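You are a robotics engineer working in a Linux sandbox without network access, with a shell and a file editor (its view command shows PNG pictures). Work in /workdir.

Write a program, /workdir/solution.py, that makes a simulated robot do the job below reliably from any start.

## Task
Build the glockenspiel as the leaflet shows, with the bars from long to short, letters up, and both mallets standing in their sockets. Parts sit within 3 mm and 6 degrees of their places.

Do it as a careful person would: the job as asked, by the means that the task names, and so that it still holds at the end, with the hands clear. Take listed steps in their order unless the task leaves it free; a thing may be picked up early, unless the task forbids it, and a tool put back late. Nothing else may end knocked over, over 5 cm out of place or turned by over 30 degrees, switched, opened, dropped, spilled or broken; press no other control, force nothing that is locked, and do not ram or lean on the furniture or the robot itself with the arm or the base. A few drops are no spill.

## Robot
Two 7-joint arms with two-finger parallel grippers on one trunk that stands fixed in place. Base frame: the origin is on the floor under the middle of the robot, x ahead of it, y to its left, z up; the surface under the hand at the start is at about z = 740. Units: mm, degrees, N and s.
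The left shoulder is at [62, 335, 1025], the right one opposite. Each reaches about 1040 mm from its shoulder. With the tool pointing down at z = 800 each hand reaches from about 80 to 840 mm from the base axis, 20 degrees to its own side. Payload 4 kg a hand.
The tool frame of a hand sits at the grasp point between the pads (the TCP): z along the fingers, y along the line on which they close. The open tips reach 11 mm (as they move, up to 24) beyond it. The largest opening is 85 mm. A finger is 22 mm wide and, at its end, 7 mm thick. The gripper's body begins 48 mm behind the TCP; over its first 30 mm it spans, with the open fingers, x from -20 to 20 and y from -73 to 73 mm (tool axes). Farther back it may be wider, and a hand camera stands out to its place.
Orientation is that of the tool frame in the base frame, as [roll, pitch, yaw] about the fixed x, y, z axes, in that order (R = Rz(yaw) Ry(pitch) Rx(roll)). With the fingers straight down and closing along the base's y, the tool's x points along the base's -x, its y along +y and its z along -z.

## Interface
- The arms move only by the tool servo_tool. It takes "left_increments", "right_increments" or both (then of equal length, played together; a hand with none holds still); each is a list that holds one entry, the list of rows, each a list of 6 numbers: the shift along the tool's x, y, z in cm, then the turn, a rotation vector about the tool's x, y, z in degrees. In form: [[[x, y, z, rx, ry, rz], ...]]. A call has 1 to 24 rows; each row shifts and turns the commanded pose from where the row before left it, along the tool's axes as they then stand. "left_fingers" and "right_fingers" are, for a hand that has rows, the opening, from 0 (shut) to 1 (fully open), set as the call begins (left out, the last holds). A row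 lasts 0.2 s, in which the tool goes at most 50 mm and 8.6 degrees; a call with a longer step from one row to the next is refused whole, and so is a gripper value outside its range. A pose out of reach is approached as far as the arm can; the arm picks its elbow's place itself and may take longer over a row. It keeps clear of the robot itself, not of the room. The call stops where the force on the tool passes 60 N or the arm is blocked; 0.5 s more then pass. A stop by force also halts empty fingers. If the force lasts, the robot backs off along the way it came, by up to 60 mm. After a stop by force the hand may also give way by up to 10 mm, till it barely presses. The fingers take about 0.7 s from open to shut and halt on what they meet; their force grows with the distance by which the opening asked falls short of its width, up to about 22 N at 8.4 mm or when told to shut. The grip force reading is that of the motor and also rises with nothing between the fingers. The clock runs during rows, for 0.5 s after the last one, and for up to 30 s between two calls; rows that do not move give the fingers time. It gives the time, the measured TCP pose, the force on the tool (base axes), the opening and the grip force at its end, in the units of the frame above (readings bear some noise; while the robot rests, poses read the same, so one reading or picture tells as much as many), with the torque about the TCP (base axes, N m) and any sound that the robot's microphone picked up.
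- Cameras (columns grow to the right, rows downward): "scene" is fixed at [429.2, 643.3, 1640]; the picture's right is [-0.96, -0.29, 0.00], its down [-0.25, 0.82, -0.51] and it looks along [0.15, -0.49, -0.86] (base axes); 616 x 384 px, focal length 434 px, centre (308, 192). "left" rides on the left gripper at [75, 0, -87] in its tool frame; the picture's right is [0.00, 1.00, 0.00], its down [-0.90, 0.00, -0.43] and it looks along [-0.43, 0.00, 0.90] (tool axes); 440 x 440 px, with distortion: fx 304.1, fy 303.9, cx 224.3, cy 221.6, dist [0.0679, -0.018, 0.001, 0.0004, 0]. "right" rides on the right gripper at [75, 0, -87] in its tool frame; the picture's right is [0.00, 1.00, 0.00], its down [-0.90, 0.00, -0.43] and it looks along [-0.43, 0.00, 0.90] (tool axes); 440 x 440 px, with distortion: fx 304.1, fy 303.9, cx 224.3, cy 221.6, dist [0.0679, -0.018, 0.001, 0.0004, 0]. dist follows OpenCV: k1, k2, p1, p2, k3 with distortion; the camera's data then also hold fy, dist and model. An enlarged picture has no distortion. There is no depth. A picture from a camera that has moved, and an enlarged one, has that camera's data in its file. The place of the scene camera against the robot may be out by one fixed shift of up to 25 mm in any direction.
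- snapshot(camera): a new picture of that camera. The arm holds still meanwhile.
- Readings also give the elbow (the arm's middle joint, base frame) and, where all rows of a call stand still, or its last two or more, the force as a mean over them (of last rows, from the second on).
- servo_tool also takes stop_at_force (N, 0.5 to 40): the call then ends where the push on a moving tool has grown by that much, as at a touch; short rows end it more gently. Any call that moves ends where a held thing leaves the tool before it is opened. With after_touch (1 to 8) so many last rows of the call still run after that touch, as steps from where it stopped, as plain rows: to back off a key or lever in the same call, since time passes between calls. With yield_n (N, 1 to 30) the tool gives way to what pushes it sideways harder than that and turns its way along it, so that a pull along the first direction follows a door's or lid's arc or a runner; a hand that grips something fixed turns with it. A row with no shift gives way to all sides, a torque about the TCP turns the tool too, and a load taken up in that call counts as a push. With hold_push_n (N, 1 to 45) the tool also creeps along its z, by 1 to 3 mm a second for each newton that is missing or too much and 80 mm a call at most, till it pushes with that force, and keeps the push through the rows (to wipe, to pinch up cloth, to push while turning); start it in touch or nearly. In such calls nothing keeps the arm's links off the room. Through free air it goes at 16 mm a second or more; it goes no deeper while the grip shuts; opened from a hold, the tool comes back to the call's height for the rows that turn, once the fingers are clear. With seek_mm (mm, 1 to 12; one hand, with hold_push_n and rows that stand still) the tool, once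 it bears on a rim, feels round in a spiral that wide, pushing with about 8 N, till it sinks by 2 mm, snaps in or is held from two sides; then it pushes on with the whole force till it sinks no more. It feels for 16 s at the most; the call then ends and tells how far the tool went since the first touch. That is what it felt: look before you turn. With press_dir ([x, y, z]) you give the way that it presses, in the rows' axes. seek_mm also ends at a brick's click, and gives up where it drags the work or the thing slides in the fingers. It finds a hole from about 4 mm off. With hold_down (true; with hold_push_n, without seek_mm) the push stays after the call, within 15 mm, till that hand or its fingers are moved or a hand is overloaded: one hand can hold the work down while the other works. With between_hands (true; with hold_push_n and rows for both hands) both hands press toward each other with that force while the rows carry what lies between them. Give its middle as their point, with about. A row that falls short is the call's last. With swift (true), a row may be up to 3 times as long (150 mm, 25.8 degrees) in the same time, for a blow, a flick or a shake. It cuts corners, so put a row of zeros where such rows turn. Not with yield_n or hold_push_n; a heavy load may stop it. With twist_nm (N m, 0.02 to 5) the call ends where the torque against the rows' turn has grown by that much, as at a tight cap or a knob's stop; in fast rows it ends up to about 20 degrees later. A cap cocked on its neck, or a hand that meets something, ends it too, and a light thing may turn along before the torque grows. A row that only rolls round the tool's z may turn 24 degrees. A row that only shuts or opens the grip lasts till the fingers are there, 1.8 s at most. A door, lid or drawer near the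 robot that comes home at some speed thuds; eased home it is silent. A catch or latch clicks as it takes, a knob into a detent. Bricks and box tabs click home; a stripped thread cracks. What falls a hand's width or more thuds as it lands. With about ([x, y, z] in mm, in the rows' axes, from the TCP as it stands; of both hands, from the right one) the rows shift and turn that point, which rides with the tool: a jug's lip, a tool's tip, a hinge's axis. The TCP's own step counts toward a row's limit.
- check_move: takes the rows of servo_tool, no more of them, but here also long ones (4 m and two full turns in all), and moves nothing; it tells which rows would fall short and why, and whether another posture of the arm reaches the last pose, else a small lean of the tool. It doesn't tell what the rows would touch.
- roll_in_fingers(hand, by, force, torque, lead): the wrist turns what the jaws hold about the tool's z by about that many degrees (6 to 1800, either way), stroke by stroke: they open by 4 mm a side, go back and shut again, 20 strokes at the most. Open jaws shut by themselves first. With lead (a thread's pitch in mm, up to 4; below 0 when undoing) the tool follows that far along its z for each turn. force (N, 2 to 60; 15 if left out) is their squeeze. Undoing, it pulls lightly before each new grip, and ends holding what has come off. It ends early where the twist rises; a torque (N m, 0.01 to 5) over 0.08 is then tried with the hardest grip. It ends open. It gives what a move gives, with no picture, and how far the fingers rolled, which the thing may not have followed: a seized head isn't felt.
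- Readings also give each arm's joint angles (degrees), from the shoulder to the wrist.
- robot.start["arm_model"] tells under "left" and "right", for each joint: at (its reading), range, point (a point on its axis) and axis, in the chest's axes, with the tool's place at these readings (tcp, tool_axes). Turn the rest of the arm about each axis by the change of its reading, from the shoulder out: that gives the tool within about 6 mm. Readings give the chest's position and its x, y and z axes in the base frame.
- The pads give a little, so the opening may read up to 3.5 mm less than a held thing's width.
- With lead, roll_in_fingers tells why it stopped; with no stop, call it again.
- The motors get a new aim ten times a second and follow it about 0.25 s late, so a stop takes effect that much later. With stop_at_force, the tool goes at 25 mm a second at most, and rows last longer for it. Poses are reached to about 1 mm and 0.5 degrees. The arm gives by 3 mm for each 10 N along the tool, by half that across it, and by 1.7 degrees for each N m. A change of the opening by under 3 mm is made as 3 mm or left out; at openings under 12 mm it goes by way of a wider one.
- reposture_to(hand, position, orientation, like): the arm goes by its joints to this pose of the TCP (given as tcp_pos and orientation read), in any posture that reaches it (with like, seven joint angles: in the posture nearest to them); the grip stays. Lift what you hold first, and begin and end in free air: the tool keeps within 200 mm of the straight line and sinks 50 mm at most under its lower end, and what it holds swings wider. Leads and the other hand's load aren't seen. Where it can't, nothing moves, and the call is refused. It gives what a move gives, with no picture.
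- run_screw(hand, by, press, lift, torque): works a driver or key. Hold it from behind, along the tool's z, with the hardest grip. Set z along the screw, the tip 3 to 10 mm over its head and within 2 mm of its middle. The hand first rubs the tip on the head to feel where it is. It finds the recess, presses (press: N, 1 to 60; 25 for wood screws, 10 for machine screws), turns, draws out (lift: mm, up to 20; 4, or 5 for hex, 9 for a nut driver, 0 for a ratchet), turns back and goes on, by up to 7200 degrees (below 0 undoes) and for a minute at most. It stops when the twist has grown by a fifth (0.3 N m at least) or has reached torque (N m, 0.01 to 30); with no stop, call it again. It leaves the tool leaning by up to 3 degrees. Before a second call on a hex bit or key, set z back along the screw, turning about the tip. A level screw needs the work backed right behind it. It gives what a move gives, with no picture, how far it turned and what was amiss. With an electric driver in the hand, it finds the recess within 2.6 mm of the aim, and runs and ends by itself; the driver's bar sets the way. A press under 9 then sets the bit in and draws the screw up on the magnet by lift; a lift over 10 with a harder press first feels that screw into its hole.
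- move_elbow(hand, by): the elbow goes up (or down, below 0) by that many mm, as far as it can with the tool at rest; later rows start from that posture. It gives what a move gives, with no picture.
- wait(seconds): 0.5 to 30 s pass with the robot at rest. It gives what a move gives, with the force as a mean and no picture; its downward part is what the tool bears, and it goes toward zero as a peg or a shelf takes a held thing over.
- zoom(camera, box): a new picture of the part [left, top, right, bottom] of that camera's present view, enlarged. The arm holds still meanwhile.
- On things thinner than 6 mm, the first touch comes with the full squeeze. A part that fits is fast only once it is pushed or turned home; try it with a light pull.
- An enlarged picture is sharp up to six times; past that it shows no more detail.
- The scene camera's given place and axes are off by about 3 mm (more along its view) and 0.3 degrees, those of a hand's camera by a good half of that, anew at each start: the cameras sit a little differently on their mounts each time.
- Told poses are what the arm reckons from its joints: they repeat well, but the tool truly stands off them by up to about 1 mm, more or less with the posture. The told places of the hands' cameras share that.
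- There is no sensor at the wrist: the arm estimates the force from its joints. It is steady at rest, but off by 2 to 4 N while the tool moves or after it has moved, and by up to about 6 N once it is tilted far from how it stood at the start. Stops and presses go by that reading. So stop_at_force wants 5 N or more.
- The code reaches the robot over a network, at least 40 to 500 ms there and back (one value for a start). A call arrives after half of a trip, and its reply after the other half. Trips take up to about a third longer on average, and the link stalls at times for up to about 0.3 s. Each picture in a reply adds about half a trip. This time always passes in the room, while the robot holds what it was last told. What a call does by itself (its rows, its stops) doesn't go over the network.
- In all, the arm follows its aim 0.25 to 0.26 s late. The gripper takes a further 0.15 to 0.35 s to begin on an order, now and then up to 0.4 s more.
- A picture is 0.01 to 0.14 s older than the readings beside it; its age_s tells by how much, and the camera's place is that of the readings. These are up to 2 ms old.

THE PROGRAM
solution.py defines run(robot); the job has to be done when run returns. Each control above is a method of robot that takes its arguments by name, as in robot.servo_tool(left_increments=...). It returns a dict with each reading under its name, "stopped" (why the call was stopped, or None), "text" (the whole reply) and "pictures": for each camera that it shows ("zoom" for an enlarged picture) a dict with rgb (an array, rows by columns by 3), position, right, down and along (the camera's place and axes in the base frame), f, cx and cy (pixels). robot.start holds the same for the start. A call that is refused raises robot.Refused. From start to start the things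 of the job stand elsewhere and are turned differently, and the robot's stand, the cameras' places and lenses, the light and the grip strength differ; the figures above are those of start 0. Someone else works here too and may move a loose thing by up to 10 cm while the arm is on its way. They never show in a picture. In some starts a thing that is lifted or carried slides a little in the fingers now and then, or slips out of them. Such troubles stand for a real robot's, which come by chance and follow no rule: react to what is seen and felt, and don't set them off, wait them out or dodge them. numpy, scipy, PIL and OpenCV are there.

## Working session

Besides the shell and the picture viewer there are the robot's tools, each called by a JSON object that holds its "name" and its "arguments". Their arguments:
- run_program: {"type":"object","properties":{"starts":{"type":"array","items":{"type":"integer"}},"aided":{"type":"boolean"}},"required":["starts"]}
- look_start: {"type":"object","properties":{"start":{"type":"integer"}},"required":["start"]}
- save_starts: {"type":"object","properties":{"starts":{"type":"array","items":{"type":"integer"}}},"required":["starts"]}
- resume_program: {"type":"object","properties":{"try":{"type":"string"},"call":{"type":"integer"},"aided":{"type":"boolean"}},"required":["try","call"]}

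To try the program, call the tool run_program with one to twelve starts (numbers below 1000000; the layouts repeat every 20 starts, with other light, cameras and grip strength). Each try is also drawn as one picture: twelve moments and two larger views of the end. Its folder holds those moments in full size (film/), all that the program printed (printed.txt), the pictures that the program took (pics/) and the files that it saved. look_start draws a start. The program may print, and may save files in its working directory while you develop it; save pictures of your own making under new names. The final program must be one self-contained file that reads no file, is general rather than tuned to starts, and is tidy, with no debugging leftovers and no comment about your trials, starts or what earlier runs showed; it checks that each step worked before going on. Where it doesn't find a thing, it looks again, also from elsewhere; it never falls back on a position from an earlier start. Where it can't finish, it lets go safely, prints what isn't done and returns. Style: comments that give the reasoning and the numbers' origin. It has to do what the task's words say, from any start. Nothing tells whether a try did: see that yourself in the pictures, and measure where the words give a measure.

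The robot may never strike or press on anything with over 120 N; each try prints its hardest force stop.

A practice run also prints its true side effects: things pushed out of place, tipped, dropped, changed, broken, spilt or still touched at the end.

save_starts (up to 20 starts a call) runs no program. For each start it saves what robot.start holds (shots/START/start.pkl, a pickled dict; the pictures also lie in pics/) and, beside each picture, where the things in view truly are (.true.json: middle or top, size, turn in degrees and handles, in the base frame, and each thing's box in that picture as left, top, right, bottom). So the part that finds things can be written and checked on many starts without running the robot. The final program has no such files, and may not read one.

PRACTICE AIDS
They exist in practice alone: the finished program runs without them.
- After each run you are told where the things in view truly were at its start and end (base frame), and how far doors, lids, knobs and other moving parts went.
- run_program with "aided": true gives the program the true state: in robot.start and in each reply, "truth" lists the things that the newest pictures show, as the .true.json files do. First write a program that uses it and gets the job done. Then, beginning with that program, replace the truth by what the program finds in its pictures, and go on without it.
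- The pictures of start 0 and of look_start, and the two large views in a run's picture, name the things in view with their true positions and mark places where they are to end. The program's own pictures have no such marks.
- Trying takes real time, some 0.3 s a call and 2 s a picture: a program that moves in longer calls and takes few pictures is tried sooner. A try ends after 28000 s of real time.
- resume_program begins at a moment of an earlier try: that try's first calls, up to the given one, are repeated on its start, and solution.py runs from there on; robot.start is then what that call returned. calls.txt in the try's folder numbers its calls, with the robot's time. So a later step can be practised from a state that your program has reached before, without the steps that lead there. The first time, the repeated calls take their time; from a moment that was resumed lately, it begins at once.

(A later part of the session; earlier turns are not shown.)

```bash
cd /workdir && cat src/3_arm.py
```

```text
# ---------------------------------------------------------------- moving

DOWN = pose(roll=180)       # a tool that points down on a part, with its camera towards the part's x


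class Setback(Exception):
    """A step did not work; the part is looked for and tried again."""


class FellShort(Setback):
    """An arm did not get to a pose."""


class Hindered(Setback):
    """The fingers did not get round a part."""


class Missing(Setback):
    """The whole table has been searched in vain."""


@contextmanager
def tolerated():
    """Reports a setback and goes on."""
    try:
        yield
    except Setback as setback:
        print(setback)


class Arm:
    CAMERA = np.array([75, 0, -87])     # in the tool's axes, from the robot's description
    # Balls (x, y, z, radius) in the tool's axes that stand for knuckles, body, camera and wrist.
    BULK = np.array([(0, 35, -45, 24), (0, -35, -45, 24), (0, 0, -90, 42), (80, 0, -95, 30),
                     (50, 0, -190, 40), (0, 0, -200, 50), (0, 0, -310, 55)])

    def __init__(self, robot, side):
        self.robot, self.side = robot, side
        model = robot.start['arm_model'][side]
        self.sense = np.sign(model['axis'][6][2])       # the arms are mirror images; the hands point down
        self.read(robot.start)
        self.aim = self.tool            # the commanded pose, from which the rows of each call go on
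        joints = np.array([*model['point'], model['tcp']])
        self.shoulder = robot.start['chest position'] + joints[1] @ robot.start['chest axes']
        self.upper, self.fore, self.hand = np.linalg.norm(np.diff(joints[[1, 3, 5, 7]], axis=0), axis=1)
        self.parking = pose(470, np.sign(self.shoulder[1]) * 460, TABLE + 260) @ DOWN    # high up before its shoulder
        self.white = white_point(robot.start['pictures'][side]['rgb'])
        self.mount = np.zeros(3)        # how far the camera is known to sit off its told place, in tool axes
        self.load = None                # (part, its pose in the tool's axes) while one is held

    def read(self, reply):
        roll, pitch, yaw = reply[f'{self.side}_orientation']
        self.tool = pose(*reply[f'{self.side}_tcp_pos'], yaw, pitch, roll)
        self.opening = reply[f'{self.side}_width']
        joints = reply[f'{self.side}_joint angles']
        self.bent_back = min(joints[1], joints[5]) < 0      # shoulder or wrist: their neighbours soon run out of turn
        self.last_joint = self.sense * joints[6]

    def picture(self, shot):
        shot = dict(shot, position=shot['position'] + self.tool[:3, :3] @ self.mount)
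        return Picture(shot, self.white, gripper_solids(self.tool, self.opening))

    def look(self, around=None):
        """A picture from this hand; or only the 80 pixels around a given one, enlarged."""
        if around is None:
            reply = self.robot.snapshot(camera=self.side)
        else:
            u, v = (int(c) for c in np.clip(around, 40, 399))
            reply = self.robot.zoom(camera=self.side, box=[u - 40, v - 40, u + 40, v + 40])
        if f'{self.side}_tcp_pos' in reply:
            self.read(reply)
        return self.picture(reply['pictures'][self.side if around is None else 'zoom'])

    def lower_camera(self, picture, error):
        """This picture, just taken, shows things too high by `error`.  Corrects it and all later ones."""
        self.mount += self.tool[:3, :3].T @ (0, 0, -error)
        picture.eye -= (0, 0, error)

    def wrist(self, tool):
        return apply(tool, (0, 0, -self.hand)) - self.shoulder

    def bearing(self, tool):
        x, y, _ = self.wrist(tool)
        return np.degrees(np.arctan2(y, x))

    def twist(self, tool, near=0.0):
        """About what the last joint reads at this pose: the hand's heading against the arm's."""
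        return near + wrap(heading(tool) - self.bearing(tool) - near)

    def strain(self, tool):
        """How awkward a pose is with the elbow up: 0 is easy, infinite is out of reach."""
        wrist = self.wrist(tool)
        span = np.linalg.norm(wrist)
        spare = self.upper + self.fore - span
        if spare < 14 or span < 255:        # the elbow bends from 2 to 145 degrees; this leaves a margin
            return np.inf
        out = wrist / span
        along = (self.upper ** 2 - self.fore ** 2 + span ** 2) / (2 * span)
        elbow = along * out + np.sqrt(self.upper ** 2 - along ** 2) * unit((0, 0, 1) - out[2] * out)
        forearm = unit(wrist - elbow)
        bend = np.degrees(np.arccos(forearm @ tool[:3, 2]))
        roll = np.degrees(np.arccos(np.clip(unit(np.cross(forearm, tool[:3, 2])) @ unit(np.cross((0, 0, 1), out)), -1, 1)))
        if bend > 110 or roll > 115:        # the wrist bends up to 117; more roll means passing its dead centre
            return np.inf
        # Near these limits the arm follows less exactly, or has to swing its elbow aside.
        return (max(0, 45 - spare) / 10 + max(0, 310 - span) / 30 + max(0, 30 - bend) / 10 + max(0, roll - 70) / 20
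                + max(0, abs(self.twist(tool)) - 135) / 15 + max(0, 60 - elbow[:2] @ unit(out[:2])) / 30)

    def way(self, a, b, stride, wound):
        """Evenly spaced poses from a to b, turning the way round that keeps the last joint in range."""
        wound = self.twist(a, wound)
        target = self.twist(b, wound)
        if abs(target) > max(190, abs(wound) + 5):      # the joint ends at 175, and the elbow's swing adds some 20
            target = wrap(target)
        swing = target - wound + wrap(self.bearing(b) - self.bearing(a))
        rest = offset(pose(yaw=swing) @ a, b)[3:]
        count = int(max(np.linalg.norm(b[:3, 3] - a[:3, 3]) / stride, (abs(swing) + np.linalg.norm(rest)) / 8)) + 1
        poses = []
        for t in np.arange(1, count + 1) / count:
            poses.append(pose(yaw=swing * t) @ a @ nudge(np.r_[0, 0, 0, rest * t]))
            poses[-1][:3, 3] = a[:3, 3] + t * (b[:3, 3] - a[:3, 3])
        return poses, target

    def servo(self, poses, opening=None, **options):
        """One call through these poses.  Gives why it stopped, or None."""
        rows = [(offset(a, b) / (10, 10, 10, 1, 1, 1)).tolist() for a, b in zip([self.aim, *poses], poses)]
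        options[f'{self.side}_increments'] = [rows]
        if opening is not None:
            options[f'{self.side}_fingers'] = float(np.clip(opening / 85, 0, 1))
        try:
            reply = self.robot.servo_tool(**options)
        except self.robot.Refused as refusal:
            raise Setback(f'the {self.side} arm refused a move: {refusal}')
        self.read(reply)
        aim, lag = poses[-1], offset(poses[-1], self.tool)
        give = 10 if 'stop_at_force' in options else 4      # an arm that presses on something lags without failing
        if reply['stopped'] or np.linalg.norm(lag[:3]) > give or np.linalg.norm(lag[3:]) > 2:
            # The robot takes its command back to where the tool got to on the way.
            nearest = min([self.aim, *poses], key=lambda p: np.linalg.norm(offset(p, self.tool) * (1, 1, 1, 5, 5, 5)))
            aim = nearest if np.linalg.norm(offset(nearest, self.tool)[3:]) < .6 else self.tool
            aim = aim.copy()
            aim[:3, 3] = self.tool[:3, 3]
        self.aim = aim
        return reply['stopped']

    def path(self, goals):
        """The poses from the present aim by way of each goal."""
        poses, wound = [self.aim], self.last_joint
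        for goal in goals:
            more, wound = self.way(poses[-1], goal, 32 if self.load else 45, wound)
            poses += more
        return poses[1:]

    def passable(self, goals):
        return all(np.isfinite(self.strain(tool)) for tool in self.path(goals))

    def move(self, *goals, opening=None):
        """Through free air, by way of each goal."""
        poses = self.path(goals)
        for rows in np.array_split(np.array(poses), -(-len(poses) // 24)):
            stopped = self.servo(list(rows), opening)
            self.check_load()
            miss = offset(self.aim, rows[-1])
            if not stopped and 0.01 < np.linalg.norm(miss * (1, 1, 1, 3, 3, 3)) < 20:     # a small miss can be made up
                stopped = self.servo([rows[-1]])
            if stopped or not np.allclose(self.aim, rows[-1]):
                raise FellShort(f'the {self.side} arm fell short of a pose: {stopped or "out of reach"}')
        # After a stop the true command is known only to a millimetre; over many moves the readings tell it.
        self.aim = self.aim @ nudge(.2 * offset(self.aim, self.tool))

    def reposture(self, goal, like=None):
        """By the joints to this pose, into the posture nearest to `like`, or else the plain one with the elbow up."""
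        like = like or (self.sense * self.bearing(goal), 10, 0, 100, 0, 70, self.sense * self.twist(goal))
        angles = Rotation.from_matrix(goal[:3, :3]).as_euler('xyz', degrees=True)
        try:
            self.read(self.robot.reposture_to(hand=self.side, position=goal[:3, 3].tolist(), orientation=angles.tolist(),
                                              like=[float(angle) for angle in like]))
        except self.robot.Refused as refusal:
            raise FellShort(f'the {self.side} arm refused a posture: {refusal}')
        self.aim = self.tool
        self.check_load()

    def follow(self, poses, force=7):
        """Slowly through these poses.  Tells whether something was touched first."""
        for first in range(0, len(poses), 24):
            if self.servo(poses[first:first + 24], stop_at_force=force):
                return True
        return False

    def feel(self, goal, stride, force=7):
        return self.follow(self.way(self.aim, goal, stride, self.last_joint)[0], force)

    def creep(self, goal, points):
        """Comes down the last 4 mm to the goal in short steps and steers out the joints' sticking (up to
        1 mm), so that the given points of the load stand true.  Gives the correction, in base axes."""
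        wanted, trim = apply(goal, points), np.eye(4)
        middle, arms = pose(*wanted.mean(0)), (wanted - wanted.mean(0))[:, :2]
        for height in (4, 2, 0, 0, 0):
            if self.follow([trim @ raised(goal, height)]):
                self.check_load()
                raise Setback('something is in the way')
            errors = (wanted - apply(self.tool, points))[:, :2]
            if height == 0 and np.linalg.norm(errors, axis=1).max() < .55:      # the joints slip in steps of twice that
                break
            turn = np.degrees((arms[:, 0] * errors[:, 1] - arms[:, 1] * errors[:, 0]).sum() / ((arms ** 2).sum() + 1))
            trim = middle @ pose(*.5 * errors.mean(0), 0, yaw=.5 * turn) @ np.linalg.inv(middle) @ trim
        return trim

    def grip(self, opening):
        self.servo([self.aim], opening)

    def check_load(self):
        if self.load and self.opening < self.load[0].width / 2:
            part, self.load = self.load[0], None
            raise Setback(f'the {part.name} slipped out of the fingers')
```

```bash
cd /workdir && sed -n 1,385p src/4_build.py
```

```text
# ---------------------------------------------------------------- building

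TRAVEL = TABLE + 115        # TCP height at which finger tips and loads clear the tallest pins by 30 mm
# A hand keeps this far ahead of the trunk's axis, and goes no farther than this to its own side,
# where furniture may stand, or to the other, where the other hand is parked.
TRUNK, ROOM, ACROSS = 160.0, 640.0, 340.0


def grasp(flip, lean, depth, along=0.0):
    """A tool pose in a part's axes.  The hand leans towards its camera by `lean`, and the lowest corner of
    its 22 mm wide finger tips lies `depth` under the part's origin."""
    sine = np.sin(np.radians(lean))
    return pose(yaw=flip) @ pose(along - 10 * sine, 0, 11 * abs(sine) - depth, pitch=lean) @ pose(z=finger_reach(15)) @ DOWN


def lifted(tool, height):
    return raised(tool, max(0, height - tool[2, 3]))


def upright(tool):
    return pose(*tool[:3, 3], yaw=heading(tool)) @ DOWN


def forward(tool, distance):
    """The tool, shifted level towards its camera's side."""
    return pose(*distance * pose(yaw=heading(tool))[:3, 0]) @ tool


def threading(entry, circling):
    """A part's poses from 2.5 mm over `entry`, where it meets its pins or socket, to 4.5 mm under that.
    The chamfers catch about 1.2 mm; circling on the way down widens that."""
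    radius, steps = (.8, 19) if circling else (0, 7)
    return [pose(*radius * np.sin(np.pi * t) * pose(yaw=1080 * t)[:2, 0], 2.5 - 7 * t) @ entry for t in np.linspace(0, 1, steps)]


def swung(at, end, rise, aside=0.0):
    """A rail's pose, turned about the hole at one end so that the other end goes up and aside."""
    hole = Rail.holes[end]
    return at @ pose(*hole, *np.degrees(np.array([aside, rise]) / (2 * hole[0]))) @ pose(*-hole)


class Builder:
    def __init__(self, robot):
        self.arms = [Arm(robot, side) for side in ('left', 'right')]
        self.frame, self.frame_at = Frame(), None
        self.sights = [arm.picture(robot.start['pictures'][arm.side]) for arm in self.arms]     # wide views, newest first
        self.back = 0.0         # the farthest x at which a part was seen; the leaflet stands behind that
        self.active = None      # the arm at work; the other one is parked
        self.last_seen = None   # where the part at hand was last known to be
        self.rest = None        # its pose, if it is known to lie well: flat, free and at a known height
        self.refuted = []       # where a close look did not find it
        self.hindrances = 0     # how often the fingers have failed to get round it where it lies
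        self.taken_at = None    # the tool's pose when it last picked a part up
        self.homes = []         # the places on the ribs where it and earlier parts of its kind lay at first
        self.standing = []      # the seats at which a mallet has been let go

    # ------------------------------------------------------------ getting about

    def crowding(self, arm, tool):
        """Cost of coming near what is round the work.  The leaflet leans back by 25 degrees and is 280 mm tall."""
        balls, radii = apply(tool, Arm.BULK[:, :3]), Arm.BULK[:, 3]
        ahead, outwards, heights = balls[:, 0], balls[:, 1] * np.sign(arm.shoulder[1]), balls[:, 2] - TABLE
        into_leaflet = (ahead + radii - self.back - .45 * heights)[heights - radii < 280].max(initial=0)
        clear = ((heights - radii > MAT + RIBS) & (ahead - radii > TRUNK)
                 & (outwards + radii < ROOM) & (outwards - radii > -ACROSS)).all()
        return into_leaflet / 10 if clear and into_leaflet < 30 else np.inf

    def cost(self, arm, *tools):
        return sum(arm.strain(tool) + self.crowding(arm, tool) for tool in tools)

    def safe_height(self, arm):
        """TCP height at which finger tips and load clear the pins.  A mallet's tip hangs 85 mm lower."""
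        return TRAVEL + 85 * (arm.load is not None and isinstance(arm.load[0], Mallet))

    def overhead(self, arm, tool):
        """The tool, lifted to clear the standing mallets too; upright if the wrist cannot lean so far up there."""
        high = lifted(tool, self.safe_height(arm) + 125)
        return high if np.isfinite(arm.strain(high)) else upright(high)

    def near_mallets(self, arm, tool):
        """Whether the hand or its load would come within 25 mm of a standing mallet's axis."""
        balls = [*Arm.BULK, (0, 0, 0, 25 + arm.opening / 3)]
        if arm.load:
            balls += [(*apply(arm.load[1], point), HEAD_RADIUS) for point in np.linspace(Mallet.tip, Mallet.head, 8)]
        balls = np.array(balls)
        for seat in self.standing:
            x, y, z = (apply(tool, balls[:, :3]) - apply(self.frame_at @ seat, Mallet.head)).T
            if (np.linalg.norm([x, y, np.maximum(z, 0)], axis=0) < balls[:, 3] + 25).any():
                return True
        return False

    def travel(self, arm, goal, opening=None):
        """Straight up, across and straight down.  No higher than needed, in case the load should slip."""
        start, end = (lifted(tool, self.safe_height(arm)) for tool in (arm.aim, goal))
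        detour = [self.overhead(arm, start), self.overhead(arm, end)]
        if not any(self.near_mallets(arm, tool) for tool in arm.way(start, end, 15, arm.last_joint)[0]):
            detour = [upright(tool) for tool in detour]     # turning while it leans, the wrist may pass its dead centre
            if arm.passable([start, end]) or not arm.passable([start, *detour, end]):
                detour = []
        arm.move(start, *detour, end, goal, opening=opening)

    def park(self, arm):
        """An arm that does not get to its parking place smoothly takes a new posture."""
        with tolerated():
            if arm.bent_back:
                arm.move(self.overhead(arm, arm.aim))
            else:
                self.travel(arm, arm.parking @ pose(yaw=-arm.bearing(arm.parking) - np.clip(arm.last_joint, -60, 60)))
            if not arm.bent_back:
                return
        with tolerated():
            arm.reposture(arm.parking)

    def use(self, arm):
        """Only one arm works at a time."""
        if self.active not in (None, arm):
            self.park(self.active)
        self.active = arm
        if arm.bent_back and not arm.load:
            self.park(arm)

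    # ------------------------------------------------------------ finding things

    def survey(self, x, y, turn=0, count=1, arms=None):
        """New wide views with (x, y) in the part of the picture that the fingers leave free, if possible along the
        heading `turn` or against it.  A second one is taken 100 mm to the side of the first, to give depth."""
        options = []
        for arm in arms or [arm for arm in self.arms if arm.load] or self.arms:
            for yaw, lean, side in product(range(0, 360, 30), (0, -15, -25), (100, -100)):
                tool = pose(x, y, TABLE + 20, yaw, lean) @ DOWN @ pose(*(-380 * unit((-.2, 0, 1)) - Arm.CAMERA))
                tools = [tool, tool @ pose(y=side)][:count]
                cost = (self.cost(arm, *tools) + abs(wrap(2 * (yaw - turn))) / 60 + abs(wrap(yaw)) / 180 - lean / 25
                        + (arm is not self.active))
                options.append((cost, arm, tools))
        cost, arm, tools = min(options, key=lambda option: option[0])
        if np.isinf(cost):
            return []
        self.use(arm)
        pictures = []
        for tool in tools:
            try:
                self.travel(arm, tool, opening=None if arm.load else 85)
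            except FellShort:       # the view from where the hand got to is of use as well
                pass
            pictures.append(arm.look())
        self.sights.insert(0, pictures[0])
        return pictures

    def spot(self, groups, shapes, near=None):
        """The best match in these single pictures or pairs, as (shape, pose).  What has been taken away since, or
        put on the frame, is left out; from a wrong height or some pins farther on it would still match."""
        best = 0, None
        for pictures in filter(None, groups):
            picture = pictures[0]
            for shape in shapes:
                taken = picture.stale + [self.frame_at @ seat for part, seat in self.frame.fitted if shape.name.endswith(part.name)]
                matches = locate(picture, shape) if len(pictures) == 1 else hunt(pictures, shape)
                for score, at in sorted(matches, key=lambda match: -match[0]):
                    apart = [np.abs(offset(levelled(other), picture.slid(at, other[2, 3]))) for other in taken]
                    refuted = sum(np.linalg.norm((at - other)[:3, 3]) < 15 for other in self.refuted)
                    if score < .55 or refuted > 2 or any(x < (200 if shape.pinned else 30) and y < 9 for x, y, *_ in apart):
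                        continue
                    taken.append(at)
                    # Of two things alike, the upright one comes first; but after a mishap, the one that it befell.
                    fallen = isinstance(shape, FallenRail)
                    score += -.4 * fallen if near is None else .3 * fallen - min(np.linalg.norm((at - near)[:2, 3]) / 400, .5)
                    if score > best[0]:
                        turned = isinstance(shape, Bar) and letter_side(picture, shape, at) < 0
                        best = score, (shape, at @ pose(yaw=180 * turned))
            if best[0] > .8:
                break
        return best[1]

    def find(self, shapes, near=None):
        """Goes through the wide views at hand, then takes new ones: round the place where the thing
        was last known to be, and all over the table, from two sides."""
        places = [(x, y) for y in (-300, 0, 330) for x in (480, 640, 330)]
        if near is None:
            if found := self.spot([[picture] for picture in self.sights], shapes):
                return found
            places.sort(key=lambda place: np.hypot(place[0] - 560, place[1] / 4))
            views = []
        else:
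            places.sort(key=lambda place: np.linalg.norm(place - near[:2, 3]))
            # Two views tell the height best if they lie across the part; but a rail is too long to be seen along it.
            views = [(*near[:2, 3], heading(near) + turn + 90 * shapes[0].pinned) for turn in (0, 90)]
        count = 1 if shapes[0] is self.frame else 2     # a part may have fallen on something
        for view in views + [(*place, turn) for turn in (0, 90) for place in places]:
            if found := self.spot([self.survey(*view, count)], shapes, near):
                shape, at = found
                if shape.pinned:        # only a view from its side shows both ends, and so which pin is which
                    return self.spot([self.survey(*at[:2, 3], heading(at) + 90, count)], [shape], at) or found
                return found
        raise Missing(f'the {shapes[0].name} is not to be seen')

    def find_frame(self):
        _, self.frame_at = self.find([self.frame], self.frame_at)
        self.note_extent(self.frame, self.frame_at)

    def gauge(self, arm):
        """The frame surely stands on the table.  As far as it seems not to, the camera sits off its told place."""
        for picture in self.survey(*self.frame_at[:2, 3], arms=[arm]):
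            if self.see_frame(picture, [], doubt=6):
                too_high = self.frame_at[2, 3] - TABLE
                arm.lower_camera(picture, too_high)
                self.frame_at = raised(self.frame_at, -too_high)

    def note_extent(self, shape, at):
        for middle, half in shape.solids_at(at):
            self.back = max(self.back, middle[0, 3] + np.abs(middle[0, :3]) @ half)

    def see_load(self, arm, picture):
        """Measures how the part sits in the fingers.  It may have slid or swivelled between the pads."""
        part, held = arm.load
        # A mallet's slope hardly shows from this side, so the one at which it was taken counts for more.
        doubts = (3, .5, 2, 0, .15, .1) if isinstance(part, Mallet) else (3, 2, 2, .1, 2, 1)
        at, quality = fit(picture, part, align(picture, part, arm.tool @ held, (6, doubts[1] * 1.5, 3, 0, 0, 0)), doubts)
        if quality < .75:
            wider = fit(picture, part, align(picture, part, arm.tool @ held, (12, 0, 6, 0, 20, 0)), (4, 2, 3, .1, 4, 1))
            if wider[1] > quality + .15:
                at, quality = wider
        if quality < .5:
            raise Setback(f'the {part.name} is not to be made out in the fingers')
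        arm.load = part, np.linalg.inv(arm.tool) @ at
        return at

    def see_frame(self, picture, solids, doubt=2):
        """Measures the frame in this picture.  Tells whether it still stands about where it stood.
        doubt: how far off the table it may seem to stand."""
        start = raised(self.frame_at, TABLE - self.frame_at[2, 3])
        solids = [(middle, half + 1.5) for middle, half in solids]      # edges right beside a part are blurred by it
        at, quality = refine(picture, self.frame, start, (8, 8, 0, 0, 0, 1.5), (3, 3, doubt, 0, 0, 1), solids)
        if quality > .55:       # some pins farther on, up to half of its outline still matches
            self.frame_at = at
        return quality > .55

    # ------------------------------------------------------------ choosing a grasp

    def depth(self, part):
        """Under a bar that is not known to lie on the ribs, there is less room for the finger tips."""
        return 3 if isinstance(part, Bar) and self.rest is None else part.depth

    def grasps(self, part):
        """The grasps that suit a part, each with a cost: a leaning hand reaches farther but holds less well."""
        if isinstance(part, FallenRail):    # round the middle pin, 5 mm clear of the felt, and down to a touch
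            return [(grasp(90, lean, 3, 8 + 5 + 11 + lean / 6), abs(lean - 10) / 10) for lean in (20, 10, 0)]
        return [(grasp(flip, lean, self.depth(part)), abs(lean) / (6 if isinstance(part, Rail) else 10) + (lean > 0))
                for flip in part.flips for lean in (0, -10, -20, -28, -35, 10, 20)]

    def roomiest(self, arm, part, at, hold):
        """Shifts a grasp along a part that lies badly.  Bare table beside it is best, then a raised end, then
        the middle.  Once the fingers have been hindered, the next best place is taken."""
        def cost(place):
            return (self.cost(arm, squared(at) @ place @ hold) - 10 * self.sights[0].has_room(at @ place)
                    - (at @ place)[2, 3] + abs(place[0, 3]) / 20)
        return sorted((pose(side * part.leeway) for side in (0, 1, -1)), key=cost)[self.hindrances % 3] @ hold

    def seating_grasps(self, part):
        if isinstance(part, Mallet):        # leaning towards the head, the hand still slopes down once it is upright
            return [(grasp(0, lean, part.depth), abs(lean - 25) / 10) for lean in (25, 15, 5)]
        return self.grasps(part)

    def placing(self, arm, part, seat, hold):
        """The easiest of the turns with which a part, held like this, goes onto its seat, as (cost, turn)."""
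        if isinstance(part, Mallet):
            turns = [(0, pose(roll=angle)) for angle in range(0, 360, 15)]
        elif isinstance(part, Rail):
            turns = [(0, pose(yaw=angle)) for angle in (0, 180)]
        else:       # each degree of roll gains 5 mm of reach; at 7 the holes still have half their play
            turns = [(abs(angle) / 2, pose(roll=angle)) for angle in (0, 4, -4, 7, -7)]
        options = [(np.inf, None)]
        for cost, turn in turns:
            tool = self.frame_at @ seat @ turn @ hold
            # A mallet that already stands has to be ahead of the fingers or beside them.
            if all((self.frame_at @ other - tool)[:2, 3] @ unit(tool[:2, 2]) > 5 for other in self.standing if other is not seat):
                options.append((cost + self.cost(arm, tool, self.outlook(part, tool)), turn))
        return min(options, key=lambda option: option[0])

    def hover(self, part, tool):
        """Where the hand, on its way to a grasp, sees the whole part."""
        if isinstance(part, Bar):
            return raised(tool, 65)
        if isinstance(part, Rail):
            return forward(raised(tool, 150), 30)
        tool = upright(tool)        # leaning towards its camera, it would look past it
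        return forward(raised(tool, 100), 5) if isinstance(part, Mallet) else forward(raised(tool, 170), -40)

    def outlook(self, part, tool):
        """Where the hand, on its way to a seat, sees it past the fingers and the load."""
        if isinstance(part, Mallet):
            return forward(raised(tool, 70), -90) @ pose(y=30, pitch=-20)
        if isinstance(part, Rail):      # over the trough, with one end of the frame in view
            towards_middle = -(np.linalg.inv(self.frame_at) @ tool)[1, 3] * self.frame_at[:3, 1]
            return pose(*towards_middle) @ forward(raised(tool, 110), 50)
        return forward(raised(tool, 38), -30)

    def laying(self, arm, hold, places):
        """The easiest of these places to lay a part down at, as (cost, place).  The first ones are preferred."""
        options = [(self.cost(arm, place @ hold) + rank / 10, place) for rank, place in enumerate(places)]
        return min(options, key=lambda option: option[0], default=(np.inf, None))

    def plan(self, part, at, grasps, then):
        """The arm and the grasp that take the part from `at` most easily, or None if there are none.
        then(arm, grasp) is the cost of what follows."""
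        best, choice = np.inf, None
        for arm, (hold, cost) in product(self.arms, grasps):
            cost += self.cost(arm, at @ hold, self.hover(part, at @ hold)) + .5 * (arm is not self.active)
            if cost < best and (cost := cost + then(arm, hold)) < best:
                best, choice = cost, (arm, hold)
        return choice

    # ------------------------------------------------------------ taking a part

    def inspect(self, arm, part, at, hold):
        """Looks from just above whether the part still lies there.  Gives its exact pose, and the picture."""
        self.use(arm)
        for sight in self.sights:
            sight.stale.append(at)
        self.travel(arm, self.hover(part, squared(at) @ hold), opening=part.width + (9 if isinstance(part, FallenRail) else 14))
        picture = arm.look()
        lies_well = self.rest is not None
        tilt = 0 if lies_well else 8
        seen, quality = refine(picture, part, at, (9, 9, 0, 0, 0, 3), (4, 4, 4, tilt, tilt, 2))
        # What lies among other things has a less clean outline, but two wide views have already agreed on it.
        if quality < (.7 if lies_well else .4 if np.linalg.norm((seen - at)[:3, 3]) < 5 else .55):
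            self.refuted.append(at)
            raise Setback(f'the {part.name} no longer lies where it was seen')
        too_high = seen[2, 3] - at[2, 3]
        if lies_well and isinstance(part, Mallet):      # too slim to show its distance well
            seen, _ = fit(picture, part, raised(seen, -too_high), (4, 4, 0, 0, 0, 2))
        elif lies_well and abs(too_high) < 3.5:         # half a rib's height; less is the camera's error
            arm.lower_camera(picture, too_high)
            seen = raised(seen, -too_high)
        return seen, picture

    def seize(self, arm, part, at, hold):
        """Comes in square to the part, by feel, and shuts the fingers on it."""
        start, slow, goal = (at @ pose(z=height) @ hold for height in (32, 10, 0))
        arm.move(start)
        if not arm.feel(slow, 4):
            arm.feel(goal, 1.5)
        short = (arm.tool - goal)[:3, 3] @ at[:3, 2]
        if short > 9:
            raise Hindered(f'something is in the way of the fingers at the {part.name}')
        if short > 2:       # the tips stand on something, and go out by a millimetre as they shut
            arm.move(pose(*(short + 1.5) * at[:3, 2]) @ goal)
        arm.grip(0)
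        if abs(arm.opening - part.width) > 1.5:     # a pin is 2.2 mm thinner than a mallet
            raise Hindered(f'the fingers missed the {part.name}')
        # The flat pads have centred and squared the part.
        off = offset(np.eye(4), np.linalg.inv(arm.tool) @ goal)
        arm.load = part, nudge(off * (1, 0, 1, 0, 1, 0)) @ np.linalg.inv(hold)

    def lift(self, arm):
        """Lifts the held part and tells whether it came free.  A rail that sticks on the dowels takes the
        frame along; it is then set down again and pressed home."""
        start, (part, held) = arm.aim, arm.load
        arm.move(raised(start, 45))
        if not isinstance(part, Rail) or np.linalg.norm((arm.tool @ held - self.frame_at)[:2, 3]) > 110:
            return True
        picture, solids = arm.look(), part.solids_at(arm.tool @ held)
        standing = align(picture, self.frame, self.frame_at, (0, 8, 4, 0, 0, 1.5), solids)
        if edge_scores(picture, self.frame, standing, solids)[0] > .5:      # its ends may be out of view, so no fit
            return True
        arm.feel(raised(start, -25), 1.2, 12)
        return False

    def pick(self, arm, part, at, hold):
        self.seize(arm, part, squared(at), hold)
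        self.taken_at, self.hindrances = arm.aim, 0
        if not self.lift(arm):
            self.release(arm)
            raise Setback(f'the {part.name} sticks on the frame')

    def check_hold(self, arm):
        """Measures a part that has just been lifted.  What the camera sees off centre is its own error."""
        self.see_load(arm, arm.look())
        part, held = arm.load
        if not isinstance(part, Mallet):
            arm.mount[1] -= held[1, 3]
            arm.load = part, pose(y=-held[1, 3]) @ held

    def release(self, arm):
        """Opens just enough and draws the fingers back along their own line."""
        part, arm.load = arm.load[0], None
```

```bash
cd /workdir && sed -n 386,770p src/4_build.py
```

```text
        arm.grip(part.width + 10)
        arm.move(arm.aim @ pose(z=-55 if isinstance(part, Mallet) else -25))

    # ------------------------------------------------------------ putting right what lies badly

    def free_spots(self, part):
        """A few poses on bare table, with room for the fingers, near to where both arms reach best."""
        room = np.array([(x, y, 0) for x in np.arange(*(part.ends[:, 0] + (-10, 14)), 4) for y in range(-40, 41, 4)
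                         if abs(y) < 18 or abs(x) < 45])
        pictures = self.survey(self.frame_at[0, 3] - 40, 0) + self.survey(self.frame_at[0, 3] + 80, 0)
        free = []
        for x, y, yaw in sorted(product(range(340, 700, 15), range(-210, 211, 15), range(-90, 90, 15)),
                                key=lambda spot: np.hypot(spot[0] - 440, spot[1]) + abs(spot[2]) / 3):
            points = apply(pose(x, y, TABLE, yaw), room)
            bare = sum(picture.sample(picture.bare, points[None]) for picture in pictures)
            if np.min(bare) > .5 and points[:, 0].max() < self.back:        # the leaflet is white too
                free += [pose(x, y, TABLE + part.rests[1], yaw + turn, part.slope) for turn in (0, 180)]
            if len(free) >= 16:
                break
        return free

    def rib_places(self):
        return [home @ pose(yaw=turn) for home in self.homes for turn in (0, 180)]

    def lay_down(self, arm, places):
        """Lays the held part down, by feel, at the easiest of these places.  Tells whether one was in reach."""
        part, held = arm.load
        hold = part.landing @ np.linalg.inv(held)
        cost, place = self.laying(arm, hold, places)
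        if np.isinf(cost):
            return False
        self.travel(arm, raised(place @ hold, 32))
        if not arm.feel(raised(place @ hold, 8), 4):
            arm.feel(raised(place @ hold, -1.5), 1.2)
        arm.check_load()
        self.rest = self.last_seen = place
        self.release(arm)
        return True

    def put_back(self, arm):
        """Lets go of the held part, by feel, where it was taken."""
        self.travel(arm, raised(self.taken_at, 45))
        arm.feel(self.taken_at, 2)
        self.rest, self.last_seen = None, arm.tool
        self.release(arm)

    def set_aside(self, arm, first=()):
        """Frees the hand: at one of the given places or on the ribs, else on the table, else where the part came from."""
        if not (self.lay_down(arm, [*first, *self.rib_places()]) or self.lay_down(arm, self.free_spots(arm.load[0]))):
            self.put_back(arm)

    def shift(self, part, at, ribs_first):
        """Moves a part to where it can be taken well: to the ribs, which give the fingers a deep hold, or to a
        free spot on the table.  Tells whether an arm could reach both the part and such a place."""
        shape = RailByPin() if isinstance(part, Rail) else part
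        for on_ribs in (ribs_first, not ribs_first):
            places = self.rib_places() if on_ribs else self.free_spots(part)
            if choice := self.plan(shape, squared(at), self.grasps(shape),
                                   lambda arm, hold: self.laying(arm, shape.landing @ hold, places)[0]):
                arm, hold = choice
                at, _ = self.inspect(arm, shape, at, hold)
                self.pick(arm, shape, at, self.roomiest(arm, shape, at, hold))
                if not self.lay_down(arm, places):
                    self.put_back(arm)
                return True
        return False

    def ways_out(self, bar, at):
        """Shifts that may give the fingers room beside a bar: 18 mm to either side.  But between two ribs there
        is never enough, so a bar that lies along them first goes lengthwise, till 35 mm are over bare table."""
        aside = [side * 18 * levelled(at)[:3, 1] for side in (1, -1)]
        ribs = 90 + np.angle(sum(np.exp(2j * np.radians(heading(home))) for home in self.homes), deg=True) / 2
        if abs(wrap(2 * (heading(at) - ribs))) < 50:
            picture, course = self.sights[0], pose(*at[:3, 3], ribs)
            vivid = picture.likeness('vivid')
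            for distance, side in product(range(10, 250, 5), (1, -1)):
                way = [(side * (bar.length / 2 + x), y, RIBS / 2) for x in range(8, distance + 12, 4) for y in (-8, 0, 8)]
                if (picture.has_room(course @ pose(side * (bar.length / 2 + distance - 30)))
                        and picture.sample(vivid, apply(course, [way])).max() < .5):
                    return [side * distance * course[:3, 0], *aside]
        return aside

    def drag(self, bar, at):
        """Slides a bar, with the shut fingers on its top.  Each time another of the ways is taken."""
        ways = self.ways_out(bar, at)
        way = ways[self.hindrances // 3 % len(ways)]
        self.hindrances += 1
        if choice := self.plan(bar, at, [(grasp(flip, 0, -BAR_THICK), 0) for flip in (0, 180)],
                               lambda arm, hold: self.cost(arm, pose(*way) @ levelled(at) @ hold)):
            arm, hold = choice
            top = levelled(self.inspect(arm, bar, at, hold)[0]) @ hold
            arm.move(raised(top, 30), raised(top, 12), opening=0)
            arm.feel(raised(top, -10), 1.2)
            pressed = raised(arm.aim, -3)       # the arm gives by that much under 10 N
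            arm.follow([pressed, *arm.way(pressed, pose(*way) @ pressed, 4, arm.last_joint)[0]], 20)
            self.last_seen = pose(*way) @ at
            arm.move(raised(arm.aim, 30))

    def turn_over(self, bar, at):
        """A bar that lies on its face goes from hand to hand: one takes it near an end and lets it hang, and the
        other takes it from the front and lays it down.  Tells whether one of the arms could reach it for that."""
        choice = self.plan(bar, at, [(grasp(flip, 0, self.depth(bar), -31), 0) for flip in (0, 180)], lambda arm, hold: 0)
        if not choice:
            return False
        giver, hold = choice
        taker, = (arm for arm in self.arms if arm is not giver)
        self.pick(giver, bar, self.inspect(giver, bar, at, hold)[0], hold)
        self.check_hold(giver)
        self.travel(giver, raised(giver.parking, 60))
        # Both hands lie 5 degrees short of level, cameras down.  This posture keeps the elbows up and off the furniture.
        posture, hold = (0, 45, 0, 115, -85, 90, 0), grasp(0, -10, bar.depth)
        try:
            giver.reposture(pose(460, 0, TABLE + 260, yaw=90 * np.sign(giver.shoulder[1]), pitch=85) @ DOWN, posture)
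            front = giver.tool @ giver.load[1] @ pose(z=BAR_THICK, roll=180)
            front = front @ pose(yaw=180 * (front[2, 0] > 0))
            taker.move(raised(taker.parking, 60))
            taker.reposture(front @ pose(z=140) @ hold, posture)
            taker.move(front @ pose(z=65) @ hold, opening=bar.width + 14)
            picture = taker.look()
            front, quality = max((refine(picture, Bar(bar.index, backlit), front, (6, 6, 0, 0, 0, 3), (4, 4, 4, 0, 1, 1))
                                  for backlit in (False, True)), key=lambda found: found[1])
            if quality < .5:
                raise Setback(f'the {bar.name} does not show to the other hand')
            self.seize(taker, bar, front, hold)
            self.active = taker
            self.release(giver)
        finally:
            idle = giver if self.active is taker else taker
            idle.move(idle.aim @ pose(z=-70), opening=bar.width + 14)
            for arm in (idle, self.active):
                arm.reposture(raised(arm.parking, 60))
        self.set_aside(taker)
        return True

    def fetch(self, part, seat, attempt):
        """Finds the part and takes it in a grasp that also suits its seat.  Tells whether it is in hand: a part
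        that lies badly is first laid down better."""
        shape, at = self.find([part, FallenRail()] if isinstance(part, Rail) else [part], self.last_seen)
        self.note_extent(shape, at)
        self.last_seen = at
        if self.hindrances % 3 == 2 and isinstance(part, Bar):      # two grasps have failed
            self.drag(part, at)
            return False
        flat = shape is part and not aslant(at)
        if attempt == 0 and flat and abs(at[2, 3] - TABLE - part.rests[0]) < RIBS / 2:
            self.rest = raised(levelled(at), TABLE + part.rests[0] - at[2, 3])
            self.homes.insert(0, self.rest)
        # The tries vary, so that none is stuck with what hindered the last: a part that only seems to lie
        # well enough, or something else that has come to lie at its home.
        direct, ribs_first = flat and attempt % 2 and not self.hindrances, attempt < 6 + self.hindrances
        known = [self.rest] if self.rest is not None else self.homes if direct else []
        self.rest = next((place for place in known if flat and np.linalg.norm((at - place)[:3, 3]) < 15), None)
        if self.rest is not None:       # height and slope are known better than they are seen
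            at = pose(*at[:2, 3], yaw=heading(at) - heading(self.rest)) @ pose(*-self.rest[:2, 3]) @ self.rest
        elif not (direct and isinstance(part, Bar)) and self.shift(shape, at, ribs_first):
            return False
        elif not flat:
            raise Setback(f'the {part.name} cannot be moved to a free spot')
        for _ in range(2):              # the close look may show the letter the other way round
            choice = self.plan(part, at, self.seating_grasps(part), lambda arm, hold: self.placing(arm, part, seat, hold)[0])
            if not choice:
                break
            arm, hold = choice
            at, picture = self.inspect(arm, part, at, hold)
            side = letter_side(picture, part, at) if isinstance(part, Bar) else 1
            if side > 0:
                self.pick(arm, part, at, hold)
                self.check_hold(arm)
                return True
            if side == 0:
                if self.turn_over(part, at):
                    return False
                break
            at = at @ pose(yaw=180)
        if not self.shift(part, at, ribs_first=False):       # no arm reaches both the part and its seat
            raise Setback(f'the {part.name} is out of reach')
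        return False

    # ------------------------------------------------------------ putting it on

    def exact_seat(self, picture, part, seat, solids):
        """A bar goes by the pins themselves, as each rail has a third of a millimetre of play on its dowels."""
        if not isinstance(part, Bar):
            return self.frame_at @ seat
        pins = []
        for rail, place in self.frame.fitted[:2]:
            at, _ = fit(picture, rail, self.frame_at @ place, (.3, .3, .05, 0, 0, .06), solids + self.frame.solids_at(self.frame_at))
            pins.append(apply(at, (Rail.pins[part.index], 0, FELT_TOP)))
        x, y, _ = pins[0] - pins[1]
        return pose(*np.mean(pins, 0), yaw=np.degrees(np.arctan2(y, x)))

    def swing_on(self, arm, level):
        """The wrist's play alone puts a rail's far end off by more than its chamfer catches.  So with one end on
        its dowel, the other is lowered while it swings to and fro.  As the rail swivels in the fingers under
        2 N, an end may stay up.  Then the hand sinks on, and bears on it once the other end is down."""
        end, hold = 0, np.linalg.inv(arm.load[1])
        for stage, aside in enumerate((3, 4.5, 6)):
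            way = [swung(raised(level, -3.5 * max(t - 1, 0)), end, 6.5 * max(1 - t, 0), aside * np.sin(6 * np.pi * t))
                   for t in stage + np.linspace(0, 1, 24)]
            stopped = arm.follow([at @ hold for at in way], 12)
            arm.check_load()
            heights = apply(self.see_load(arm, arm.look()), Rail.holes)[:, 2]
            if stopped or np.ptp(heights) < 4:      # an end on top of its dowel is 9 mm higher than the other
                return
            end = heights.argmin()

    def thread(self, arm, goal, attempt):
        """Lowers the held part over its pins or into its socket.  Tells whether it got far enough down."""
        part, held = arm.load
        hold, is_rail = np.linalg.inv(held), isinstance(part, Rail)
        # Heights over the seat: where the part meets its pins or socket, how far down it is sent, how far it has to get.
        if isinstance(part, Mallet):
            points, entry, end, needed = part.tip[None], SOCKET_DEPTH, -6, 8
        elif is_rail:       # a rail that is let go before it is down may jam aslant
            points, entry, end, needed = part.holes, DOWEL_TOP - WALL_TOP, -3.5, 3
        else:               # the bars lie 4.5 mm apart, so the finger on the last one's side has to stay over its top
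            corners = apply(hold, [(x, y, finger_reach(BAR_WIDTH)) for x in (-11, 11) for y in (-17, 17)])
            under = TABLE + part.seat[2, 3] - apply(goal, corners[corners[:, 1] > 0])[:, 2].min()
            points, entry, end = part.holes, PIN_TOP - FELT_TOP, max(under, 2) + BAR_THICK + .5
            needed = max(entry - 3, end + 2)
        way = threading(raised(goal, entry), circling=is_rail or attempt > 0)
        tools = [(swung(at, 0, 6.5) if is_rail else at) @ hold for at in way]
        arm.move(*([raised(tools[0], 28)] if arm.aim[2, 3] > tools[0][2, 3] + 15 else []), raised(tools[0], 7))
        trim = arm.creep(tools[0], apply(held, points[:1] if is_rail else points))
        if not arm.follow([trim @ tool for tool in tools[1:]], 9):
            if is_rail:
                self.swing_on(arm, trim @ way[-1])
            arm.feel(trim @ raised(goal, end) @ np.linalg.inv(arm.load[1]), 1.2, 9)
        arm.check_load()
        at = arm.tool @ held if isinstance(part, Mallet) else self.see_load(arm, arm.look())
        error = apply(at, points) - apply(goal, points)
        down = (error[:, 2] < needed).all() and np.linalg.norm(error[:, :2], axis=1).max() < 3
        if not down and not isinstance(part, Mallet):       # pulled up aslant, it would wedge and lift the frame
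            arm.move(raised(goal, entry + 2) @ np.linalg.inv(arm.load[1]))
        return down

    def see_foot(self, arm, goal):
        """Where the held mallet meets the height of the socket's top, or None if it does not end there.
        How far away the tip is hardly shows in a picture, but once it stands on the rim its height tells."""
        top = pose(*apply(goal, Mallet.tip + (SOCKET_DEPTH, 0, 0)), yaw=heading(arm.tool))
        picture = arm.look(around=arm.look().project(top[:3, 3]))
        at, quality = refine(picture, Foot(), top, (8, 3, 0, 0, 0, 0), (2, 2, 0, 0, 0, 0))
        return at[:3, 3] if quality > .5 else None

    def insert(self, arm, part, seat, attempt):
        """Carries the part to its seat and threads it on.  Tells whether it went on; if not, it is still held."""
        hold = np.linalg.inv(arm.load[1])
        cost, turn = self.placing(arm, part, seat, hold)
        if np.isinf(cost):
            raise Setback(f'the {part.name} cannot be put on as it is held')
        self.travel(arm, self.outlook(part, self.frame_at @ seat @ turn @ hold))
        picture = arm.look()
        solids = part.solids_at(self.see_load(arm, picture))
        if not self.see_frame(picture, solids):
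            self.find_frame()
            return False
        goal = self.exact_seat(picture, part, seat, solids) @ turn
        down = self.thread(arm, goal, attempt)
        for _ in range(3 if isinstance(part, Mallet) else 0):
            foot = self.see_foot(arm, goal)
            if down or foot is None:        # beside the socket it would go down as far, but show more of itself
                down = down and foot is not None
                break
            shift = (foot - apply(arm.tool @ arm.load[1], part.tip)) * (1, 1, 0)
            arm.load = part, np.linalg.inv(arm.tool) @ pose(*shift) @ arm.tool @ arm.load[1]
            arm.move(raised(arm.aim, 8))
            down = self.thread(arm, goal, attempt)
        if down or not self.lift(arm):
            return True
        if abs((arm.load[1] @ hold)[2, 0]) > np.sin(np.radians(5)):
            raise Setback(f'the {part.name} has swivelled in the fingers')
        return False

    def shows_seated(self, picture, part, seat):
        """Whether frame and part, each measured in this picture, belong together."""
        if not self.see_frame(picture, part.solids_at(self.frame_at @ seat)):
            return False
        wanted, solids = self.frame_at @ seat, self.frame.solids_at(self.frame_at)
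        if isinstance(part, Mallet):    # its distance hardly shows, but it can stand upright nowhere else
            at, quality = refine(picture, part, wanted, (0, 4, 4, 0, 2, 2), (2, 2, 2, 0, 1, 1), solids)
            points, room = [part.tip, part.head], 15
        else:
            at, quality = fit(picture, part, wanted, (2, 2, 2, 2, 2, 1), solids)
            points, room = part.holes, 4.5      # a part that has missed its pins lies 15 mm high or 5 mm aside
        return quality > .55 and (np.linalg.norm(apply(at, points) - apply(wanted, points), axis=1) < room).all()

    def seated(self, arm, part, seat):
        """Lets go and tells whether the part stays on its seat.  A no is checked from another side, and once
        more in case the frame has moved."""
        view, self.last_seen = np.linalg.inv(self.frame_at) @ self.outlook(part, arm.aim), self.frame_at @ seat
        if isinstance(part, Mallet):
            self.standing.append(seat)
        with tolerated():
            self.release(arm)
            for tool in (view, raised(view, 30) @ pose(y=20)):
                arm.move(self.frame_at @ tool, opening=60)
                if self.shows_seated(arm.look(), part, seat):
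                    return True
        self.find_frame()
        self.use(arm)
        self.travel(arm, self.frame_at @ view)
        return self.shows_seated(arm.look(), part, seat)

    def put_on(self, part, seat):
        """Tells whether the part got onto its seat."""
        self.last_seen, self.rest, self.refuted, self.hindrances = None, None, [], 0
        if not any(type(other) is type(part) for other, _ in self.frame.fitted):
            self.homes = []
        searches = 0
        for attempt in range(18):
            try:
                if self.active and self.active.load:
                    raise Setback(f'the {part.name} is still in hand')
                if not self.fetch(part, seat, attempt):
                    continue
                if not any(self.insert(self.active, part, seat, k) for k in range(4)):
                    raise Setback(f'the {part.name} does not go on')
                if not self.seated(self.active, part, seat):
                    raise Setback(f'the {part.name} does not sit right')
                self.frame.fitted.append((part, seat))
                return True
            except Setback as setback:
                self.clear_up(part, setback)
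                self.hindrances += isinstance(setback, Hindered)
                searches += isinstance(setback, Missing)
                if searches == 2:
                    break
        return False

    def clear_up(self, part, setback):
        """After a setback: lays back what is still held, and looks whether the frame has moved."""
        print(setback)
        arm = self.active
        if arm is None:
            return
        rest, self.rest = self.rest, None
        try:
            if arm.load:
                self.set_aside(arm, [] if rest is None else [rest])
            elif arm.opening < 25:      # shut on nothing, or on something unforeseen: look for the part round here
                self.last_seen = arm.tool
                arm.grip(arm.opening + 10)
            if found := self.spot([[picture] for picture in self.survey(*self.frame_at[:2, 3])], [self.frame]):
                self.frame_at = found[1]
        except Setback as another:
            print(another)
            self.park(arm)

    def withdraw(self):
        """Lets go of what is still held, and takes the hand away."""
        if self.active.load:
            with tolerated():
                self.put_back(self.active)
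        self.park(self.active)

    def build(self):
        for arm in self.arms:
            self.park(arm)
        for picture, shape in product(self.sights, (Rail(), Bar(0), Bar(4), Bar(6))):     # the rails and the back row
            for _, at in locate(picture, shape, 2):
                self.note_extent(shape, at)
        try:
            self.find_frame()
        except Setback as setback:
            print(f'Nothing is built: {setback}')
            return
        for arm in self.arms:
            self.gauge(arm)
        # The mallets lie on the right.  The socket that is farther from there comes first, to stay out of the way.
        sockets = sorted((pose(x, y, SOCKET_TOP - SOCKET_DEPTH - Mallet.tip[0], pitch=-90) for x, y in SOCKETS),
                         key=lambda seat: -np.linalg.norm((self.frame_at @ seat)[:2, 3] - (400, -400)))
        steps = ([(Rail(), seat) for seat in Rail.seats] + [(Bar(k), Bar(k).seat) for k in range(11)]
                 + [(Mallet(), seat) for seat in sockets])
        for part, seat in steps[len(self.frame.fitted):]:
            if not self.put_on(part, seat):
                break
        left = [part.name for part, _ in steps[len(self.frame.fitted):]]
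        print('Not put on: ' + ', '.join(left) if left else 'The glockenspiel is built.')


def run(robot):
    builder = Builder(robot)
    builder.build()
    if builder.active:
        builder.withdraw()
```

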